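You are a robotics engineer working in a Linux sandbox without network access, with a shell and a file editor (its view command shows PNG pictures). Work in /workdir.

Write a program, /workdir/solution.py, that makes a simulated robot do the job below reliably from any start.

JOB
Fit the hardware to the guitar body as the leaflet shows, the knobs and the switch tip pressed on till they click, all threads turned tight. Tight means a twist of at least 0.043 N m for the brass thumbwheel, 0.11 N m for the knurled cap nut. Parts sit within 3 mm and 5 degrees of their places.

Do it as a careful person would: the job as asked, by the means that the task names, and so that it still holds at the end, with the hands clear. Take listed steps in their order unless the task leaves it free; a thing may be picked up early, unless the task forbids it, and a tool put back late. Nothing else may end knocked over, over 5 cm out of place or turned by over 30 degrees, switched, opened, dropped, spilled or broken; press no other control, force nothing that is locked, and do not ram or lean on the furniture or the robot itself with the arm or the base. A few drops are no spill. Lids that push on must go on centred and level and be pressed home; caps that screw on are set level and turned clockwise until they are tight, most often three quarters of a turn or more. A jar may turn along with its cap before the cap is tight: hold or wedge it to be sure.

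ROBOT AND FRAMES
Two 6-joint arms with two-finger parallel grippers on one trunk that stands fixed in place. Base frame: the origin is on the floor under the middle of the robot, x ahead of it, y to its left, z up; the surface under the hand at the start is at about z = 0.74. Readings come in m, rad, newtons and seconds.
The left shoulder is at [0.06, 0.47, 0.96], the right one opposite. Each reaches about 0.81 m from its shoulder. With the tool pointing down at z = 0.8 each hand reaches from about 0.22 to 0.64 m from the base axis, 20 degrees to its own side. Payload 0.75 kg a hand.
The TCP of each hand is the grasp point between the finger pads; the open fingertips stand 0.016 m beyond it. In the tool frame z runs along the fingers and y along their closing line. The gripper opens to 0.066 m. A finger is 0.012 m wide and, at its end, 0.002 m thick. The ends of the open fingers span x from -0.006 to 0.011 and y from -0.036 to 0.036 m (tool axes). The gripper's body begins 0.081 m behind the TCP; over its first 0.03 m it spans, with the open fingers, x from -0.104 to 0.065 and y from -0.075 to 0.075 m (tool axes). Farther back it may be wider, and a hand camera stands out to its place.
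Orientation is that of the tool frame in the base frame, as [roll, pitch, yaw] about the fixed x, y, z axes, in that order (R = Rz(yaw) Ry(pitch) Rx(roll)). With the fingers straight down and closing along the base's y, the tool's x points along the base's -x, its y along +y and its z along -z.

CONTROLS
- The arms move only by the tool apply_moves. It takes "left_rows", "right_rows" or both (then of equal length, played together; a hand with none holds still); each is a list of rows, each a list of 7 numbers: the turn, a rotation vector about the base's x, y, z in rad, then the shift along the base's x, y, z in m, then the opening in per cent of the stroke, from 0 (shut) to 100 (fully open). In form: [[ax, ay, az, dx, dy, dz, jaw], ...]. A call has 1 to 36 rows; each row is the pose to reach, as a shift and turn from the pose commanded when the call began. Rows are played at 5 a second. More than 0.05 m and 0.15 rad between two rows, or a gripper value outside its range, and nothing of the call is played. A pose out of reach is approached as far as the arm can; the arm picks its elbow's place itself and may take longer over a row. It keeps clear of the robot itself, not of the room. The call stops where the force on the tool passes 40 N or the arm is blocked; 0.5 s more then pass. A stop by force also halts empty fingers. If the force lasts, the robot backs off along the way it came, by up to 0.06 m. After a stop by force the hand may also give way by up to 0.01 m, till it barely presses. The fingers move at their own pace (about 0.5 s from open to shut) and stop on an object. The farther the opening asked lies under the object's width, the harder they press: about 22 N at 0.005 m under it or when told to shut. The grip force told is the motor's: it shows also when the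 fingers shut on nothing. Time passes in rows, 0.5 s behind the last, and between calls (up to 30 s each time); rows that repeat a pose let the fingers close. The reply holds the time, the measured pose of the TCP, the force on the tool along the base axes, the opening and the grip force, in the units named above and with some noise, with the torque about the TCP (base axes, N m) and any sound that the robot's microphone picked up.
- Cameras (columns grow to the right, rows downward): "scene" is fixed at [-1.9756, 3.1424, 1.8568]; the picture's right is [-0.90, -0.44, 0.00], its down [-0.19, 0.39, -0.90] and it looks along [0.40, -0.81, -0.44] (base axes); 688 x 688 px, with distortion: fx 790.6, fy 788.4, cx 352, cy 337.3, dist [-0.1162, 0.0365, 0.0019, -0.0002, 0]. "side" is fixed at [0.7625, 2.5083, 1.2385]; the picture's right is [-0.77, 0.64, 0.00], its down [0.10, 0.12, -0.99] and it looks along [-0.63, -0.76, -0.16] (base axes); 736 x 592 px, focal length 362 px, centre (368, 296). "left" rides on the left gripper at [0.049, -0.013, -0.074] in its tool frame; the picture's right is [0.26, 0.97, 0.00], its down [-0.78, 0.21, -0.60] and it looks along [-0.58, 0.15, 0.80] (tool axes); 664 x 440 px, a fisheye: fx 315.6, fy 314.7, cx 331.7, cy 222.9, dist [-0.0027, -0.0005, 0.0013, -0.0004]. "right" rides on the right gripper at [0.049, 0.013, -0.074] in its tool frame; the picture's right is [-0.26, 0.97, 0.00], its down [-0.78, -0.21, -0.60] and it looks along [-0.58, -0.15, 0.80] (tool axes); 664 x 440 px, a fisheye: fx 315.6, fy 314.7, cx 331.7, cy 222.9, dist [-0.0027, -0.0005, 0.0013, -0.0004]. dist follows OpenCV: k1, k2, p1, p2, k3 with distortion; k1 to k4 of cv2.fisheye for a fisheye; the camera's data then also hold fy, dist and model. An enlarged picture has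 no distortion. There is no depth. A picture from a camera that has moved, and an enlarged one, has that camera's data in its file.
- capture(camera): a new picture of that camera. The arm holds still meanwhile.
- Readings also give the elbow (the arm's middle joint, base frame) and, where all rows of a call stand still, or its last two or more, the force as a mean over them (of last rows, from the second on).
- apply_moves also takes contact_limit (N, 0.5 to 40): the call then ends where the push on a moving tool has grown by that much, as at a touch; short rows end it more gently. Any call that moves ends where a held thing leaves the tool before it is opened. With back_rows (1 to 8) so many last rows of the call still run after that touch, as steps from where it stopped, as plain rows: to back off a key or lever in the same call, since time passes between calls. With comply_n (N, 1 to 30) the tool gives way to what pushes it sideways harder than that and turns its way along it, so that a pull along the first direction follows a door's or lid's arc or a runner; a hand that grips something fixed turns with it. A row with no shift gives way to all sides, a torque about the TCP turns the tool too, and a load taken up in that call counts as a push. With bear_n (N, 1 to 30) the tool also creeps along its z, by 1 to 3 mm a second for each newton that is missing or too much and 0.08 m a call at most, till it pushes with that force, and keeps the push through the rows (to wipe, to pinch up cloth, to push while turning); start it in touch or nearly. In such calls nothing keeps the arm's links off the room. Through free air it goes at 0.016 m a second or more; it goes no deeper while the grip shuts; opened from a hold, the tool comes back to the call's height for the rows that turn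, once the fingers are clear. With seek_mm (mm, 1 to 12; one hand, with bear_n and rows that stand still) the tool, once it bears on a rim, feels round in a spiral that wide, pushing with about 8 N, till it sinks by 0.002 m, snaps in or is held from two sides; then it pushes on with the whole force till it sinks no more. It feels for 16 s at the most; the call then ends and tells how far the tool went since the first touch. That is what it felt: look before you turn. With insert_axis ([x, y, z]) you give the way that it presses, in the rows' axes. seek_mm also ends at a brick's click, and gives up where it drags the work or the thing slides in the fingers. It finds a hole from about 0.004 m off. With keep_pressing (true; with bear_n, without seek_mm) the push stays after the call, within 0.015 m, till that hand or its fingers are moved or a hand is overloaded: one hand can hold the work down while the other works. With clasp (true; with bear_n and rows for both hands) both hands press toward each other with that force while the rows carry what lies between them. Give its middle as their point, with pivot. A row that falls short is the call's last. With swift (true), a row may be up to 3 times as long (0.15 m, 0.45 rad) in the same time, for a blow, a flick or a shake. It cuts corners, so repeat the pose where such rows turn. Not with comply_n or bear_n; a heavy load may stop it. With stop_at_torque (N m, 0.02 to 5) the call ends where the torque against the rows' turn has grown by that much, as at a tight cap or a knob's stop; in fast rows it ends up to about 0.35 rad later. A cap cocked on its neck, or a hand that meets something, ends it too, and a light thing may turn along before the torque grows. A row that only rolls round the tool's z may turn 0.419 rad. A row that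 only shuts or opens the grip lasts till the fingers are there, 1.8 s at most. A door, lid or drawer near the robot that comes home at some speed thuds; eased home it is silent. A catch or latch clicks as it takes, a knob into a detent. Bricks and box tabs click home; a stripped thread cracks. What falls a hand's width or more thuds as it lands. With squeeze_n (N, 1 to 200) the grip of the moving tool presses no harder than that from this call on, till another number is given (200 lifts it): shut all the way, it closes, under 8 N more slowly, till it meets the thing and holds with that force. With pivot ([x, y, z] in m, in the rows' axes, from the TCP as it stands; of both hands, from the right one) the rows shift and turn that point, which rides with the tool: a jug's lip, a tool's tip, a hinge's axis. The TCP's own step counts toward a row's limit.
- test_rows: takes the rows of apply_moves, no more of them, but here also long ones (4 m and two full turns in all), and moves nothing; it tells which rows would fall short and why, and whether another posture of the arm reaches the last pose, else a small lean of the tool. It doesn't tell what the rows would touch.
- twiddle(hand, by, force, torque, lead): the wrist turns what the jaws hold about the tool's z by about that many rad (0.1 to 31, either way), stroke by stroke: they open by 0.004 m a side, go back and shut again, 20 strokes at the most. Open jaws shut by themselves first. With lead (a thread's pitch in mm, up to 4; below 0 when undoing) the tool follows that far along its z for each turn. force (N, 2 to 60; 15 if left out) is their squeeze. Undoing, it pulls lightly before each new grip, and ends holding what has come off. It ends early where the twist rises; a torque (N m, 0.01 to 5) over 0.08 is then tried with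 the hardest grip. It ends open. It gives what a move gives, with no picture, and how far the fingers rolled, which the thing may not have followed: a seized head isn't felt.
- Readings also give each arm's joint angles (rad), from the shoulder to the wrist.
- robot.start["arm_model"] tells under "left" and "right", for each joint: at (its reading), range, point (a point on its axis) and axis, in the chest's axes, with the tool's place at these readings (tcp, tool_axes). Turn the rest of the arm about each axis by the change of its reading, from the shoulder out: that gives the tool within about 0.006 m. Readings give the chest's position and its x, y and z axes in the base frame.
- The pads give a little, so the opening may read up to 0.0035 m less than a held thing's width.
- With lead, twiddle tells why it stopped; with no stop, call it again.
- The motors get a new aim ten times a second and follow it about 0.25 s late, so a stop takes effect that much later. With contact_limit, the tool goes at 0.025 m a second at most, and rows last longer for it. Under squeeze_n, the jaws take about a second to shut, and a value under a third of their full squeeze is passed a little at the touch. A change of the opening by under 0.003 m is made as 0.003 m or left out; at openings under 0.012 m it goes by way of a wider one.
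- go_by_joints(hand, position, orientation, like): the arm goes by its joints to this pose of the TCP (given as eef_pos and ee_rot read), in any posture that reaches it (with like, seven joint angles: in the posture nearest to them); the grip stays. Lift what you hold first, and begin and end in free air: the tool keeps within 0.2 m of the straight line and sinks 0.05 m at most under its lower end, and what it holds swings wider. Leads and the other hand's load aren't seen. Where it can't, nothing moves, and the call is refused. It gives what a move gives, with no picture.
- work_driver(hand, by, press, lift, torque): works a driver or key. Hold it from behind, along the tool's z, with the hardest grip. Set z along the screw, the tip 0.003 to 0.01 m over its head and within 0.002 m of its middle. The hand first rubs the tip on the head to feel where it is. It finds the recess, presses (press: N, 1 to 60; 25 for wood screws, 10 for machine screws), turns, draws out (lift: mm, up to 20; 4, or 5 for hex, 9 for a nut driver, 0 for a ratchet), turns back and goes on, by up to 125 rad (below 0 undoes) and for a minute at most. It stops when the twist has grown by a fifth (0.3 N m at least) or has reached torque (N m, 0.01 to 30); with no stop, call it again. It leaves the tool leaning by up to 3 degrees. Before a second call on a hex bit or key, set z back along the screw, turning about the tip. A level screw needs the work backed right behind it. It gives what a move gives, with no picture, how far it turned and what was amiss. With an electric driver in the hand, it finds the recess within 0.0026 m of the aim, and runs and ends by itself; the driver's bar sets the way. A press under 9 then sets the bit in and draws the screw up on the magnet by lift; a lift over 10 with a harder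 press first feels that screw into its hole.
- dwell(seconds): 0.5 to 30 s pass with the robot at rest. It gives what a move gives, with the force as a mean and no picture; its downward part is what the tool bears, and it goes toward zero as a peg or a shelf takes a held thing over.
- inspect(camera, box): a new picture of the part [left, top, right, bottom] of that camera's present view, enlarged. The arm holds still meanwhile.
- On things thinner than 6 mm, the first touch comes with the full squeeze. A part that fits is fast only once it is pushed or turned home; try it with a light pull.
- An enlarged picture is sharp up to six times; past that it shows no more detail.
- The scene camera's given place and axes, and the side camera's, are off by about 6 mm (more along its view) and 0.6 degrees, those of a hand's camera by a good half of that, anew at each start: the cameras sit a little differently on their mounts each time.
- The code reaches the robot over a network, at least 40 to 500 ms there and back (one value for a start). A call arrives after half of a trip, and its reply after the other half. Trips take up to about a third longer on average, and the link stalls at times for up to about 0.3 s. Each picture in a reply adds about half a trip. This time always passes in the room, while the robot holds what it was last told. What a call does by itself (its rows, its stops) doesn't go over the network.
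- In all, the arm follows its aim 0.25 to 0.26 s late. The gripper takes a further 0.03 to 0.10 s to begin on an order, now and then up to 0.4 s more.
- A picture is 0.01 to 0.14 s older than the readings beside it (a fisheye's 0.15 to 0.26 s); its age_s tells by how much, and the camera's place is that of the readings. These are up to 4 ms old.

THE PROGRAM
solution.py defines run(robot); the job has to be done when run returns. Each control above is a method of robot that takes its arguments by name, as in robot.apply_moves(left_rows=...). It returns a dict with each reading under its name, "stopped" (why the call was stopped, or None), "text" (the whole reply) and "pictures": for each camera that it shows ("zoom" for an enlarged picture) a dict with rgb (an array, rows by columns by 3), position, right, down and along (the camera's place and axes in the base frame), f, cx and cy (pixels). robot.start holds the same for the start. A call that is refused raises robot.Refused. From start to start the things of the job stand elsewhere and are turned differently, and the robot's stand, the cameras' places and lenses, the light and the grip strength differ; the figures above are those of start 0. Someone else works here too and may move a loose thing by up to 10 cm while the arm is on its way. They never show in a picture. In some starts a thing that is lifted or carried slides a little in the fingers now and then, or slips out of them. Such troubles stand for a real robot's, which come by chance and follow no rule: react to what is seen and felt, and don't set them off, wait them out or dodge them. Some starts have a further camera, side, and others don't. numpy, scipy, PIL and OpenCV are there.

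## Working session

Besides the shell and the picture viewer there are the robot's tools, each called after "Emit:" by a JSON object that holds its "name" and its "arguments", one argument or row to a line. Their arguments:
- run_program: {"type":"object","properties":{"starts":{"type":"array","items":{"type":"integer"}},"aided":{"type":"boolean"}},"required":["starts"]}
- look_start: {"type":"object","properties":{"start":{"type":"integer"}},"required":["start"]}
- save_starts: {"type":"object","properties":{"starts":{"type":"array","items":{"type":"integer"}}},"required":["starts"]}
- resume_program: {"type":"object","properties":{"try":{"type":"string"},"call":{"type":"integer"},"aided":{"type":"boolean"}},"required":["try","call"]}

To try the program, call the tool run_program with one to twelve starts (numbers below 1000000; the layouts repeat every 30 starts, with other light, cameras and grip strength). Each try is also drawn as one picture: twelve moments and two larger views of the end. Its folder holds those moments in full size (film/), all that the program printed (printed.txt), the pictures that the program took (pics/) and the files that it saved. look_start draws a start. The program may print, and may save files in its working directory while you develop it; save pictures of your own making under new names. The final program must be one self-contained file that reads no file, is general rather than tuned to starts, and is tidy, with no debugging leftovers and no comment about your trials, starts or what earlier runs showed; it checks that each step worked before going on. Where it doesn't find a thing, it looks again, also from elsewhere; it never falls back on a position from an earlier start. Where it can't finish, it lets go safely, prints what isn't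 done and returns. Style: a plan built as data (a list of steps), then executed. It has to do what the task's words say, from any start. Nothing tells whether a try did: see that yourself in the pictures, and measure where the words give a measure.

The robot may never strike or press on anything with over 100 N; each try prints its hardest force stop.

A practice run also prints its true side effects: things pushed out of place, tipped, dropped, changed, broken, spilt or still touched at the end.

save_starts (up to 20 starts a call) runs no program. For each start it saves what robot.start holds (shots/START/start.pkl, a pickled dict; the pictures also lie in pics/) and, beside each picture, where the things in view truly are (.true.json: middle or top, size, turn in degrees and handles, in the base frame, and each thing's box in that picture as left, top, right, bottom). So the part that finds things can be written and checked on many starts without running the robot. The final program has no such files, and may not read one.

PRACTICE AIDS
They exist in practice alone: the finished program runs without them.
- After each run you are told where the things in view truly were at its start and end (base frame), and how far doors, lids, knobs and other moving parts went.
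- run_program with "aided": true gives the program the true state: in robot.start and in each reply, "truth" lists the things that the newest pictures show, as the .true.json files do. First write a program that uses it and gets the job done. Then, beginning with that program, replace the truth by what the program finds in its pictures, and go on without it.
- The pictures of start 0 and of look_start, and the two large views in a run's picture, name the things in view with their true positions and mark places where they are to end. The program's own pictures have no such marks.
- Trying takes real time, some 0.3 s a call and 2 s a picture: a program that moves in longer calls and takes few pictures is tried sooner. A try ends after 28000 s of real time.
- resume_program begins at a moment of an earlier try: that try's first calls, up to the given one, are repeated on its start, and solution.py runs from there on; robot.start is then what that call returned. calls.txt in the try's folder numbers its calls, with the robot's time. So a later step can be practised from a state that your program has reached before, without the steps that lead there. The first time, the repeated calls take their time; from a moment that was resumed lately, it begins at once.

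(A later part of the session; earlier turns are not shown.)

```bash
cd /workdir; ls; wc -l src/*; cat mk.sh; cat src/00_head.py src/10_picture.py src/20_hand.py
```

```text
__pycache__
ba0.pkl
ba0.py
ba1.pkl
ba1.py
calls.py
cmds.pkl
dev
e1.py
e2.py
e3.py
e4.py
e5.py
ed.py
fing.pkl
fing.py
fing2.py
fing3.py
layouts.pkl
lg.sh
mk.sh
mont.py
outl.py
pics
pics1.pkl
pics2.pkl
runs
scenes.pkl
seats.pkl
shots
solution.py
src
st.sh
start0
stiff.pkl
summ.py
summ2.py
t1.pkl
t1.py
t10.py
t11.py
t12.py
t13.py
t14.py
t15.py
t16.py
t17.py
t18.py
t19.py
t2.py
t20.py
t21.py
t22.py
t23.py
t24.py
t25.py
t26.py
t27.py
t28.py
t29.py
t3.py
t30.py
t31.py
t32.py
t33.py
t34.py
t35.py
t36.py
t37.py
t38.py
t39.py
t4.py
t40.py
t41.py
t42.py
t43.py
t44.py
t45.py
t46.py
t47.py
t48.py
t49.py
t5.py
t50.py
t51.py
t52.py
t53.py
t54.py
t55.py
t56.py
t57.py
t58.py
t59.py
t6.py
t60.py
t61.py
t62.py
t63.py
t64.py
t7.py
t8.py
t9.py
top.npy
   114 src/00_head.py
   268 src/10_picture.py
    63 src/20_hand.py
   113 src/30_guitar.py
   159 src/35_parts.py
    31 src/36_colour.py
   109 src/37_recognise.py
    50 src/40_kin.py
   265 src/50_arm.py
   112 src/55_chart.py
   105 src/60_world.py
   100 src/65_scene.py
   168 src/70_grasp.py
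   281 src/80_job.py
   357 src/85_steps.py
   100 src/90_plan.py
  2395 total
#!/bin/sh
# ./mk.sh final | ./mk.sh [steps list] [state file]
cd /workdir
if [ "$1" = final ]; then cat src/*.py > solution.py; else
cat src/*.py dev/rec.py dev/full.py > solution.py
echo "STEPS=[$1]; RESUME='$2'.split()" >> solution.py; fi
python3 -m py_compile solution.py
"""Fit the hardware to the guitar body, following the leaflet.

All lengths are in metres unless they are multiplied by MM; poses are 4 x 4 matrices.
"""
from contextlib import suppress
from dataclasses import dataclass, replace
from itertools import islice, product
from typing import Callable

import cv2
import numpy as np
from scipy.ndimage import gaussian_filter1d
from scipy.spatial.transform import Rotation

MM = 0.001
DEG = np.pi / 180
X, Y, Z = np.eye(3)
DOWN = np.diag([-1.0, 1.0, -1.0])
TABLE_Z = 0.74


class Trouble(Exception):
    """A step did not work out."""


class Stuck(Trouble):
    """A part that was to be lifted sits fast on its pin."""


# ---------------------------------------------------------------- geometry

def unit(v):
    v = np.asarray(v, float)
    return v / np.maximum(np.linalg.norm(v, axis=-1, keepdims=True), 1e-12)


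def norm(v):
    return float(np.linalg.norm(v))


def turn(vector):
    """Rotation matrix of a rotation vector."""
    return cv2.Rodrigues(np.array(vector, float))[0]


def turn_vector(matrix):
    sine = (matrix[(2, 0, 1), (1, 2, 0)] - matrix[(1, 2, 0), (2, 0, 1)]) / 2
    cosine = (np.trace(matrix[:3, :3]) - 1) / 2
    if cosine < -0.9:
        return Rotation.from_matrix(matrix[:3, :3]).as_rotvec()
    return sine / np.sinc(np.arctan2(norm(sine), cosine) / np.pi)


def turn_onto(a, b):
    """The shortest rotation that takes the direction a to the direction b."""
    axis = np.cross(unit(a), unit(b))
    return turn(unit(axis) * np.arctan2(norm(axis), unit(a) @ unit(b)))


def angle_between(a, b):
    return float(np.arccos(np.clip(unit(a) @ unit(b), -1, 1)))


def wrap(angle):
    return (angle + np.pi) % (2 * np.pi) - np.pi


def pose(place=(0, 0, 0), rotation=None):
    out = np.eye(4)
    out[:3, 3] = place
    if rotation is not None:
        out[:3, :3] = rotation[:3, :3]
    return out


def flat_pose(x, y, z, yaw=0.0):
    return pose((x, y, z), turn(Z * yaw))


def yaw_of(frame):
    return float(np.arctan2(frame[1, 0], frame[0, 0]))


def inverse(frame):
    return pose(-frame[:3, :3].T @ frame[:3, 3], frame[:3, :3].T)


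def carry(frame, points):
    return np.asarray(points, float) @ frame[:3, :3].T + frame[:3, 3]


def nudged(frame, step):
    """The frame shifted by step[:3] and turned about its own origin by step[3:], in outer axes."""
    return pose(frame[:3, 3] + step[:3], turn(step[3:]) @ frame[:3, :3])


def difference(target, frame):
    """The step with which nudged() takes the frame to the target."""
    return np.r_[target[:3, 3] - frame[:3, 3], turn_vector(target[:3, :3] @ frame[:3, :3].T)]


def raised(frame, height):
    return pose(frame[:3, 3] + Z * height, frame)


def circle(centre, radius, angles):
    out = np.c_[np.cos(angles), np.sin(angles), np.zeros(len(angles))]
    return np.asarray(centre, float) + radius * out


def around(count):
    return np.arange(count) * 2 * np.pi / count


# ---------------------------------------------------------------- pictures and edge fitting

class Lens:
    """A pinhole or fisheye projection between camera coordinates and pixels."""

    def __init__(self, data):
        self.focal = np.array([data["f"], data.get("fy", data["f"])], float)
        self.centre = np.array([data["cx"], data["cy"]], float) - 0.5
        self.fisheye = np.array(data["dist"][:4]) if data.get("model") == "fisheye" else None
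        self.size = np.array(data["rgb"].shape[1::-1])

    def bend(self, angle):
        return 1 + angle ** 2 * np.polyval(self.fisheye[::-1], angle ** 2)

    def pixels(self, points):
        points = np.atleast_2d(points)
        if self.fisheye is None:
            scale = 1 / np.maximum(points[:, 2], 1e-4)
        else:
            radius = np.maximum(np.hypot(points[:, 0], points[:, 1]), 1e-9)
            angle = np.arctan2(radius, points[:, 2])
            scale = angle * self.bend(angle) / radius
        return points[:, :2] * scale[:, None] * self.focal + self.centre

    def rays(self, pixels):
        flat = (np.atleast_2d(pixels) - self.centre) / self.focal
        if self.fisheye is None:
            return unit(np.c_[flat, np.ones(len(flat))])
        radius = np.maximum(np.hypot(*flat.T), 1e-9)
        angle = radius / self.bend(radius / self.bend(radius))
        return np.c_[flat * (np.sin(angle) / radius)[:, None], np.cos(angle)]

    def shows(self, pixels, margin=4):
        return ((pixels > margin) & (pixels < self.size - 1 - margin)).all(1)


class Picture(Lens):
    """A picture with the place of its camera and the solids (camera frame) that block its view."""

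    def __init__(self, data, camera=None, blockers=(), cloth=None):
        super().__init__(data)
        self.image = np.asarray(data["rgb"], np.float32)[..., :3]
        self.camera = camera
        self.blockers = list(blockers)
        self.cloth = cloth
        self.zoom = self.focal[0] / 315

    def colours(self, pixels, image=None):
        pixels = pixels.astype(np.float32)
        return cv2.remap(self.image if image is None else image, pixels[..., 0], pixels[..., 1],
                         cv2.INTER_LINEAR, borderMode=cv2.BORDER_REPLICATE)

    def blocked(self, points, margin=0.012):
        out = points[:, 2] < 0.01
        for solid in self.blockers:
            out |= behind(points, solid, margin)
        return out

    def sight(self, points):
        """Which points of the room are in clear view, and their pixels."""
        points = carry(inverse(self.camera), points)
        pixels = self.pixels(points)
        seen = self.shows(pixels) & (unit(points)[:, 2] > 0.5)
        seen[seen] = ~self.blocked(points[seen], 0.03)
        return seen, pixels


def outline_of(points):
    """Indices, in order, of the camera-frame points that make the outline of their convex hull."""
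    flat = points[:, :2] / np.maximum(points[:, 2:], 1e-3)
    return cv2.convexHull((flat * 1000).astype(np.float32), returnPoints=False).ravel()


def behind(points, solid, margin):
    """Which points appear inside a convex solid's outline, widened by an angle."""
    corners = solid[outline_of(solid)]
    walls = unit(np.cross(corners, np.roll(corners, -1, 0)))
    walls *= np.sign(walls @ corners.mean(0))[:, None]
    return (unit(points) @ walls.T).min(1) > -margin


@dataclass
class Edges:
    """Points on edges, with the direction of each edge, its outer side and the colour inside it.

    A colour of zero stands for any contrast."""
    points: np.ndarray
    along: np.ndarray
    outward: np.ndarray
    colour: np.ndarray

    def __add__(self, other):
        return Edges(*(np.vstack(pair) for pair in zip(vars(self).values(), vars(other).values())))

    def only(self, keep):
        return Edges(*(column[keep] for column in vars(self).values()))

    def seen_from(self, frame):
        rotation = frame[:3, :3].T
        return Edges(carry(frame, self.points), self.along @ rotation, self.outward @ rotation,
                     self.colour)


ANY = (0, 0, 0)
BRIGHT = (0, 0.2, 0.8)
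DARK = (-0.7, -0.3, 0)
GOLD = (0, 1, -0.6)
NO_EDGES = Edges(*np.zeros((4, 0, 3)))


def line_edges(start, end, outward, count, colour, spare=0.08):
    start, end = np.asarray(start, float), np.asarray(end, float)
    points = start + np.linspace(spare, 1 - spare, count)[:, None] * (end - start)
    return Edges(points, *(np.tile(np.asarray(v, float), (count, 1))
                           for v in (unit(end - start), outward, colour)))


def ring_edges(centre, radius, angles, colour):
    outward = circle((0, 0, 0), 1, angles)
    return Edges(circle(centre, radius, angles), np.cross(Z, outward), outward,
                 np.tile(np.asarray(colour, float), (len(angles), 1)))


def silhouette_edges(solid, frame, count, colour):
    """The outline of a convex solid whose pose in the camera frame is given."""
    seen = carry(frame, solid)
    order = outline_of(seen)
    order = np.r_[order, order[0]]
    run = np.r_[0, np.cumsum(np.linalg.norm(np.diff(unit(seen[order]), axis=0), axis=1))]
    spots = (np.arange(count) + 0.5) / count * run[-1]
    side = np.searchsorted(run, spots) - 1
    share = (spots - run[side]) / (run[side + 1] - run[side])
    start, end = solid[order[side]], solid[order[side + 1]]
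    points = start + share[:, None] * (end - start)
    outward = unit(np.cross(end - start, points - inverse(frame)[:3, 3]))
    outward *= np.sign(((points - solid.mean(0)) * outward).sum(1))[:, None]
    return Edges(points, unit(end - start), outward, np.tile(np.asarray(colour, float), (count, 1)))


def project_edges(picture, edges):
    """Of camera-frame edges: which are in view, their pixels and their outward picture normals."""
    pixels = picture.pixels(edges.points)
    along = unit(picture.pixels(edges.points + 1e-4 * edges.along) - pixels)
    normals = np.c_[along[:, 1], -along[:, 0]]
    outward = picture.pixels(edges.points + 1e-4 * edges.outward) - pixels
    normals[(outward * normals).sum(1) < 0] *= -1
    keep = picture.shows(pixels) & ~picture.blocked(edges.points)
    return keep, pixels, normals


def edge_response(slopes, colour):
    """How strongly colour slopes (outward; edge, sample, channel) look like the wanted edges."""
    signed = -np.einsum("nsc,nc->ns", slopes, colour)
    free = ~colour.any(1)
    return np.where(free[:, None], np.linalg.norm(slopes, axis=2) / 1.7, signed)


def find_edges(picture, pixels, normals, colour, reach):
    """The offset along each normal of the best edge within reach, and its strength."""
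    blur = max(1.0, picture.zoom / 4)
    half = int(np.ceil(reach + 3 * blur))
    steps = np.arange(-half, half + 1.0)
    sideways = np.c_[-normals[:, 1], normals[:, 0]]
    profile = sum(picture.colours((pixels + side * sideways)[:, None]
                                  + steps[:, None] * normals[:, None]) for side in (-1, 0, 1)) / 3
    response = edge_response(gaussian_filter1d(profile, blur, axis=1, order=1, mode="nearest"), colour)
    response *= blur
    middle = response[:, 1:-1]
    peak = (middle >= response[:, 2:]) & (middle > response[:, :-2]) & (abs(steps[1:-1]) <= reach)
    merit = peak * np.sqrt(np.maximum(middle, 0)) * np.exp(-0.7 * (steps[1:-1] / reach) ** 2)
    best, row = merit.argmax(1) + 1, np.arange(len(pixels))
    before, top, after = (response[row, best + k] for k in (-1, 0, 1))
    fine = 0.5 * (before - after) / np.minimum(before - 2 * top + after, -1e-6)
    return steps[best] + np.clip(fine, -1, 1), np.where(merit.max(1) > 0, top, 0)


def best_shift(picture, edges, span, clip=10.0):
    """The turn of the view, within an angle, that best lays camera-frame edges on the picture."""
    keep, pixels, normals = project_edges(picture, edges)
    if keep.sum() < 6:
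        return np.eye(3), -np.inf
    pixels, normals, colour = pixels[keep], normals[keep], edges.colour[keep]
    reach = span * picture.focal[0]
    blur = max(1.0, reach / 22)
    smooth = cv2.GaussianBlur(picture.image, (0, 0), blur)
    grid = np.linspace(-reach, reach, 2 * int(reach / blur) + 1)
    shifts = np.stack(np.meshgrid(grid, grid), -1).reshape(-1, 2)
    spots = pixels[:, None] + shifts
    slopes = (picture.colours(spots + blur * normals[:, None], smooth)
              - picture.colours(spots - blur * normals[:, None], smooth)) / 2
    merit = np.clip(edge_response(slopes, colour), -0.3 * clip, clip).mean(0)
    middle = pixels.mean(0)
    return (turn_onto(picture.rays(middle)[0], picture.rays(middle + shifts[merit.argmax()])[0]),
            float(merit.max()))


@dataclass
class Fit:
    """A fitted pose (camera frame), the picture's information on it, and the edge points found or not."""
    frame: np.ndarray
    information: np.ndarray
    matched: int
    missed: int

    @property
    def share(self):
        return self.matched / max(1, self.matched + self.missed)


def fit_edges(picture, edges_at, start, expected, spread, reaches, faint=4.0):
    """Fit a pose in the camera frame to the picture's edges.

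    edges_at(frame) gives the thing's edges in its own frame; expected and spread are the mean and
    covariance (of a nudge) known beforehand; reaches are the search widths in unenlarged pixels."""
    prior = np.linalg.inv(spread)
    frame, information, close = start, np.zeros((6, 6)), np.zeros(0, bool)
    grain = 0.3 * max(1.0, picture.zoom / 2)
    for reach in reaches:
        edges = edges_at(frame)
        keep, pixels, normals = project_edges(picture, edges.seen_from(frame))
        if keep.sum() < 4:
            return Fit(frame, np.zeros((6, 6)), 0, 0)
        edges, pixels, normals = edges.only(keep), pixels[keep], normals[keep]
        reach = max(2.0, reach * picture.zoom)
        offset, strength = find_edges(picture, pixels, normals, edges.colour, reach)
        found = pixels + offset[:, None] * normals
        trust = np.clip(strength / faint - 0.5, 0, 1)

        def misses(trial):
            return ((picture.pixels(carry(trial, edges.points)) - found) * normals).sum(1)

        for _ in range(3):
            miss = misses(frame)
            slope = np.stack([misses(nudged(frame, 1e-6 * e)) - miss for e in np.eye(6)], 1) / 1e-6
            weight = trust / (1 + (miss / max(1.3 * grain, 0.2 * reach)) ** 2) / (2 * grain) ** 2
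            information = slope.T @ (slope * weight[:, None])
            pull = slope.T @ (weight * miss) + prior @ difference(frame, expected)
            frame = nudged(frame, -np.linalg.solve(information + prior, pull))
        close = (trust > 0.3) & (abs(misses(frame)) < 3.5 * grain)
    return Fit(frame, information, int(close.sum()), int((~close).sum()))


def spread_of(shift, tilt, axes=None):
    """Covariance of a nudge from its standard deviations along and about the given axes."""
    spread = np.diag(np.r_[np.broadcast_to(shift, 3), np.broadcast_to(tilt, 3)] ** 2)
    both = np.kron(np.eye(2), np.eye(3) if axes is None else axes[:3, :3])
    return both @ spread @ both.T


def lock_on(picture, edges_at, guess, expected, spread, span, good=0.8):
    """Fit a pose from a guess that may be turned by up to the span and somewhat off in distance."""
    middle = carry(guess, edges_at(guess).points.mean(0))
    trials = []
    for roll in np.linspace(-span, span, 2 * int(span / (2.5 * DEG)) + 1) if span > 2.5 * DEG else [0.0]:
        for scale in (-0.3 * span, 0, 0.3 * span) if span > 2.5 * DEG else [0.0]:
            frame = pose(middle * scale, turn(unit(middle) * roll)) @ guess
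            swing, merit = best_shift(picture, edges_at(frame).seen_from(frame), span)
            trials.append((merit, pose(rotation=swing) @ frame))
    best = None
    for _, frame in sorted(trials, key=lambda trial: -trial[0])[:4]:
        fit = fit_edges(picture, edges_at, frame, expected, spread, (5, 4, 3, 2, 1.5, 1, 0.7))
        if best is None or fit.matched > best.matched:
            best = fit
        if best.share > good:
            break
    return best


# ---------------------------------------------------------------- the hand and its camera

FINGER_TIP, PAD_X = 15 * MM, 3 * MM
FINGER_SOLIDS = [np.array(corners) * MM for corners in (
    [(-1, 0, 15), (9, 0, 15), (9, 2, 15), (-30, 8, -58), (-30, 16, -58), (16, 17, -22),
     (21, 4, -38), (21, 24, -42)],
    [(27, 5, -45), (27, 26, -45), (27, 5, -57), (27, 28, -59), (15, 5, -64), (15, 36, -64),
     (-30, 8, -66), (-30, 36, -66), (21, 4, -38), (21, 24, -40)])]


def finger_solids(width):
    """Convex pieces of both fingers in the tool frame."""
    return [(solid + Y * width / 2) * (1, side, 1) for side in (1, -1) for solid in FINGER_SOLIDS]


def finger_points(width):
    """Points all over both fingers in the tool frame."""
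    up, across, out, side = np.meshgrid(np.r_[0:40:4, 40:81:8], np.linspace(0, 1, 5), (0, 0.5, 1), (1, -1))
    x = -1 - 0.4 * up + across * (10 + 0.6 * up)
    return np.stack([x, side * (width / 2 / MM + out * (2 + 0.4 * up)), 15 - up], -1).reshape(-1, 3) * MM


BODY_POINTS = np.vstack(
    [np.stack(np.meshgrid(np.linspace(-104, 65, 12), np.linspace(-75, 75, 11), -81), -1).reshape(-1, 3),
     circle((49, 0, -68), 22, around(10))]
    + [circle((0, 0, z), 60, around(16)) for z in (-130, -170, -210, -240)]) * MM


def leaning(place, lean, azimuth):
    """A tool pose whose fingers point forward along an azimuth by the lean, the camera behind them."""
    return pose(place, turn(Z * azimuth) @ turn(-Y * lean) @ DOWN)


def finger_edges(camera_side, width):
    """The finger edges that stand out against the table in the hand's camera."""
    dim = (-0.3, -1, 0)
    out = NO_EDGES
    for side in (1, -1):
        def at(x, y, z):
            return x * MM, side * (y * MM + width / 2), z * MM
        out += line_edges(at(-0.99, 0, 14.49), at(-13.94, 3.64, -21), -X, 10, dim, 0.05)
        out += line_edges(at(-0.99, 0, 14.49), at(8.9, 0, 14.55), Z, 6, dim, 0.2)
        out += line_edges(at(8.9, 2.02, 14.55), at(14.5, 14.8, -13.9), (1, side, 0), 10, dim, 0.06)
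    return out


def calibrate_mount(picture, mount, width):
    """The camera's true place on the hand, from where the fingers appear in its picture."""
    edges = finger_edges(np.sign(mount[1, 3]), width)
    seen = edges.seen_from(inverse(mount))
    _, _, normals = project_edges(picture, seen)
    grid = np.arange(-10, 11) * MM
    shifts = np.stack(np.meshgrid(grid, grid, grid), -1).reshape(-1, 3)
    spots = picture.pixels((seen.points[:, None] + shifts).reshape(-1, 3)).reshape(len(normals), -1, 2)
    smooth = cv2.GaussianBlur(picture.image[..., 1], (0, 0), 2)
    slope = (picture.colours(spots + normals[:, None], smooth)
             - picture.colours(spots - normals[:, None], smooth)) / 2
    start = pose(shifts[np.minimum(abs(slope), 5).sum(0).argmax()]) @ inverse(mount)
    fit = fit_edges(picture, lambda frame: edges, start, inverse(mount),
                    spread_of(3 * MM, 0.35 * DEG), (4, 2, 2), faint=3.0)
    return inverse(fit.frame), fit
```

```bash
cd /workdir; cat src/30_guitar.py src/35_parts.py
```

```text
# ---------------------------------------------------------------- the guitar body
# Its frame lies on the top face in the middle of the bridge pickup's cavity, y toward the neck.

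BODY_HEIGHT = 42 * MM
BODY_OUTLINE = np.array([
    (0, -190), (-40, -186), (-75, -176), (-105, -160), (-130, -134), (-144, -104), (-148, -75),
    (-145, -45), (-135, -15), (-120, 12), (-105, 40), (-100, 62), (-103, 85), (-111, 115),
    (-118, 145), (-116, 168), (-105, 183), (-88, 188), (-75, 175), (-66, 161), (-48, 159),
    (-29, 173), (28, 176), (45, 170), (62, 178), (72, 203), (85, 218), (103, 217), (118, 203),
    (126, 170), (122, 135), (110, 105), (99, 65), (101, 35), (118, 3), (135, -27), (146, -55),
    (147, -80), (140, -115), (125, -142), (100, -163), (60, -181), (30, -188)]) * MM
CAVITY_HALF = np.array([43.45, 17.95]) * MM
CAVITY_DEPTH = 14 * MM
CAVITIES = {"bridge cavity": np.array([0, 0, 0]) * MM, "neck cavity": np.array([0, 84, 0]) * MM}
POCKET_HALF, POCKET_START = 28 * MM, 114 * MM


@dataclass
class Pin:
    """An upright pin on the body: a base (flange or nut) with a shaft that ends in a small flat."""
    place: np.ndarray
    base_radius: float
    base_height: float
    radius: float
    height: float
    flat: float
    kind: str


def _pin(x, y, kind, *sizes):
    return Pin(np.array([x, y, 0]) * MM, *(np.array(sizes) * MM), kind)


PINS = {
    "near post": _pin(-37, -48, "screw", 4.92, 1.24, 2.5, 19.05, 1.47),
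    "far post": _pin(37, -48, "screw", 4.92, 1.24, 2.5, 19.05, 1.47),
    "near stud": _pin(-41, -94, "screw", 6.94, 4.73, 3.0, 24.05, 2.06),
    "far stud": _pin(41, -94, "screw", 6.94, 4.73, 3.0, 24.05, 2.06),
    "first shaft": _pin(-108, -52, "pot", 6.42, 2.78, 3.0, 14.0, 2.2),
    "second shaft": _pin(-96, -116, "pot", 6.42, 2.78, 3.0, 14.0, 2.2),
    "lever": _pin(-88, 10, "switch", 10.87, 0.82, 2.0, 23.1, 1.16),
}


def pin_solids(pin):
    """Convex pieces of a pin that can hide what lies behind them."""
    pieces = [(pin.radius, pin.base_height, pin.height)]
    if pin.kind == "switch":
        pieces += [(7 * MM, pin.base_height, 6 * MM), (5 * MM, pin.base_height, 14 * MM)]
    return [np.vstack([circle(pin.place + Z * z, radius, around(12)) for z in (low, high)])
            for radius, low, high in pieces]


def pin_edges(pin, eye):
    """The edges of a pin's base, and those of its shaft, seen from a place."""
    base, top = pin.place + Z * pin.base_height, pin.place + Z * pin.height
    away = np.arctan2(*(pin.place - eye)[1::-1])
    if pin.kind == "pot":
        corners = circle(base, pin.base_radius, around(6))
        foot = sum((line_edges(a, b, unit((a + b) / 2 - base), 2, BRIGHT, 0.3)
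                    for a, b in zip(corners, np.roll(corners, -1, 0))), NO_EDGES)
        return foot, ring_edges(top, pin.flat, around(12), GOLD)
    foot = ring_edges(base, pin.base_radius, around(20 if pin.kind == "switch" else 12), BRIGHT)
    shaft = ring_edges(top, pin.flat, away + np.array([-0.5, 0, 0.5]), BRIGHT)
    if pin.kind == "screw":
        for side in circle((0, 0, 0), 1, away + np.array([-1, 1]) * np.pi / 2):
            rim = pin.place + pin.radius * side
            shaft += line_edges(rim + Z * pin.height * 0.55, rim + Z * pin.height * 0.85, side, 3,
                                BRIGHT, 0)
    return foot, shaft


def cavity_edges(place):
    out = NO_EDGES
    for axis, count in ((0, 8), (1, 12)):
        normal, along = np.eye(3)[axis], np.eye(3)[1 - axis] * CAVITY_HALF[1 - axis]
        for side in (1, -1):
            middle = place + side * normal * CAVITY_HALF[axis]
            out += line_edges(middle - along, middle + along, side * normal, count, DARK)
    return out


def guitar_edges(frame, fitted):
    """The visible edges of the body, with the parts fitted to it, at a pose in the camera frame."""
    eye = inverse(frame)[:3, 3]
    low, high = sum((cavity_edges(place) for place in CAVITIES.values()), NO_EDGES), NO_EDGES
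    for pin in PINS.values():
        foot, shaft = pin_edges(pin, eye)
        low, high = low + foot, high + shaft
    pocket = np.array([POCKET_HALF, POCKET_START, 0])
    low += line_edges(pocket * (-1, 1, 1), pocket, -Y, 8, ANY)
    for side in (1, -1):
        low += line_edges(pocket * (side, 1, 1), pocket * (side, 1, 1) + Y * 40 * MM, X * side, 4, ANY)

    def clear(edges, solids, margin):
        seen = carry(frame, edges.points)
        hidden = np.zeros(len(seen), bool)
        for solid in solids:
            hidden |= behind(seen, carry(frame, solid), margin)
        return edges.only(~hidden)

    low = clear(low, [solid for pin in PINS.values() for solid in pin_solids(pin)], 0.004)
    out = clear(low + high, [part.envelope for part in fitted], 0.012)
    for part in fitted:
        if part.kind.rings is POLES:
            top = part.kind.top().outline(frame @ part.frame).only(slice(None, None, 2))
            if "black" in part.kind.colours:
                top += part.kind.marks(frame @ part.frame).only(slice(None, None, 3))
            out += clear(top.seen_from(part.frame),
                         [other.envelope for other in fitted if other.kind.rings is not POLES], 0.012)
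    return out


# ---------------------------------------------------------------- the loose parts
# A part's frame lies in the middle of its foot, with z up and x along its length.

def lathe(*profile):
    """Points on a turned part, from pairs of radius and height in mm."""
    return np.vstack([circle(Z * z, radius, around(32)) for radius, z in profile]) * MM


def slab(half_length, half_width, corner, height, chamfer):
    """Points on a block with round corners, from its sizes in mm."""
    quarter = np.linspace(-1, 1, 7) * np.pi / 4
    return np.vstack([circle((x * (half_length - corner), y * (half_width - corner), z),
                             corner - inset, np.arctan2(y, x) + quarter)
                      for inset, z in ((0, 0), (0, height - chamfer), (chamfer, height))
                      for x in (1, -1) for y in (1, -1)]) * MM


@dataclass(eq=False)
class Kind:
    """A kind of part. Its rings are circles on its top or foot: x, height and radius in mm.

    The fingertips stay at grip_height over its foot. A crest stands up between a bar's holes.
    On its back it comes to rest at a roll of upset degrees."""
    name: str
    side: str
    colours: list
    solid: np.ndarray
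    rings: list
    grip_height: float
    crest: float = 0.0
    upset: float = 180.0

    def __post_init__(self):
        self.half_length, self.half_width, self.height = self.solid.max(0)
        self.round = self.half_length < 1.1 * self.half_width
        self.middle = Z * self.height / 2

    def outline(self, frame):
        """Its outline at a pose in the camera frame. Chrome flanks mirror the table and hardly show."""
        facing = unit(inverse(frame)[:3, 3])[2]
        shown = (self.solid[:, 2] > 0) == (facing > 0)
        solid = self.solid[shown] if self.crest and abs(facing) > 0.4 else self.solid
        return silhouette_edges(solid, frame, 60, ANY)

    def marks(self, frame):
        """Those of its rings that face the camera."""
        out, eye = NO_EDGES, inverse(frame)[:3, 3]
        for x, height, radius in self.rings:
            centre = np.array([x, 0, height]) * MM
            if unit(eye - centre)[2] * (1 if height else -1) > 0.25:
                out += ring_edges(centre, radius * MM, around(12 if radius < 5 else 20), ANY)
        return out

    def edges(self, frame):
        return self.outline(frame) + self.marks(frame)

    def top(self):
        """Only its top, for when the rest is sunk in."""
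        return replace(self, solid=self.solid[self.solid[:, 2] > 0])

    def attitudes(self, yaw, uneven):
        """The ways in which it can come to rest, upright ones first. On uneven ground it may be cocked."""
        if self.round:
            return ([np.eye(3)] + [turn(X * np.pi)] * (self is not WHEEL)
                    + [turn(Z * angle) @ turn(Y * tilt * DEG) for angle in around(12)
                       for tilt in (90, 35)[:1 + uneven]])
        return [turn(Z * (yaw + twist * DEG)) @ turn(X * roll * DEG)
                for roll in (0, 90, -90, self.upset, -self.upset) for twist in (0, -6, 6)]

    def resting(self, place, rotation, floor):
        """Its pose with its middle over a place and its lowest point on a floor."""
        frame = pose(np.r_[place[:2], 0] - rotation @ self.middle, rotation)
        points = np.vstack([self.solid, Z * (self.height + self.crest)])
        return raised(frame, floor - carry(frame, points)[:, 2].min())


PICKUP_SOLID = slab(43.1, 17.5, 5, 25, 1)
POLE_PITCH = 10.3
POLES = [(POLE_PITCH * i, 25.6, 2.4) for i in np.arange(6) - 2.5]

WHEEL = Kind("thumbwheel", "right", ["gold"], lathe((9.1, 0), (9.55, 0.5), (9.55, 6.9), (9.1, 7.4)),
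             [(0, z, radius) for z in (0, 7.4) for radius in (3.58, 9.1)], 1 * MM)
NUT = Kind("cap nut", "right", ["chrome"], lathe((9, 0), (8.8, 9.7), (8, 11.2), (3.7, 12.8)),
           [(0, 0, 3.3)], 2 * MM)
KNOB = Kind("knob", "right", ["black"], lathe((11.36, 0), (11.4, 13.6), (10.2, 15.3), (5.8, 16.4)),
            [(0, 0, 3.3)], 3.5 * MM)
TIP = Kind("switch tip", "right", ["cream"], lathe((5.5, 0), (5.6, 12.6), (4.8, 15), (2.7, 16.6)),
           [(0, 0, 2.3)], 3 * MM)
BRIDGE = Kind("bridge", "left", ["chrome", "cream", "gold"], slab(44, 6.9, 6.89, 9, 0.7),
              [(x, z, 2.8) for x in (-37, 37) for z in (0, 9)], 1.5 * MM, 5 * MM, 130)
TAILPIECE = Kind("tailpiece", "left", ["chrome", "cream", "gold"], slab(51, 8.75, 8.74, 11.7, 0.8),
                 [(x, z, 3.3) for x in (-41, 41) for z in (0, 11.7)], 2 * MM, 3.3 * MM, 166)
CREAM_PICKUP = Kind("cream pickup", "left", ["cream"], PICKUP_SOLID, POLES, 14.5 * MM)
BLACK_PICKUP = Kind("black pickup", "left", ["black"], PICKUP_SOLID, POLES, 14.5 * MM)
LOOKALIKES = [[CREAM_PICKUP], [BLACK_PICKUP], [TAILPIECE, BRIDGE], [KNOB], [WHEEL], [NUT, TIP]]


@dataclass(eq=False)
class Part:
    """A part at a pose, and how well the pictures bear that out."""
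    kind: Kind
    frame: np.ndarray
    merit: float = 1.0

    @property
    def middle(self):
        return carry(self.frame, self.kind.middle)

    @property
    def solid(self):
        return carry(self.frame, self.kind.solid)

    @property
    def envelope(self):
        """A convex solid that takes in its crest, too."""
        crest = self.kind.solid[self.kind.solid[:, 2] > 0] * (0.68, 0.8, 1) + Z * self.kind.crest
        return carry(self.frame, np.vstack([self.kind.solid, crest]))

    @property
    def tilt(self):
        return angle_between(self.frame[:3, 2], Z)

    @property
    def lying(self):
        return bool(abs(self.frame[2, 2]) < 0.6)

    @property
    def all_round(self):
        """Whether it is the same from every side."""
        return self.kind.round and abs(self.frame[2, 2]) > 0.93

    @property
    def heading(self):
        """The azimuth of the line across which it is gripped."""
        if self.kind.round:
            return 0.0 if self.all_round else float(np.arctan2(self.frame[1, 2], self.frame[0, 2]))
        return yaw_of(self.frame)

    @property
    def width(self):
        return self.kind.height + self.kind.crest / 2 if self.lying and not self.kind.round else (
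            2 * self.kind.half_width)

    def seen_from(self, frame):
        return Part(self.kind, frame @ self.frame, self.merit)

    def turned_over(self):
        return replace(self, frame=self.frame @ pose(Z * self.kind.height, turn(X * np.pi)))

    def shifted(self):
        """A long part one pole piece farther either way, where its edges would look much the same."""
        return [] if self.kind.round else [
            replace(self, frame=self.frame @ pose(X * way * POLE_PITCH * MM)) for way in (1, -1)]

    def surroundings(self, margin):
        """Points that frame the part for an enlarged picture."""
        return np.vstack([self.solid[::4] + margin * way for way in (X, -X, Y, -Y)])
```

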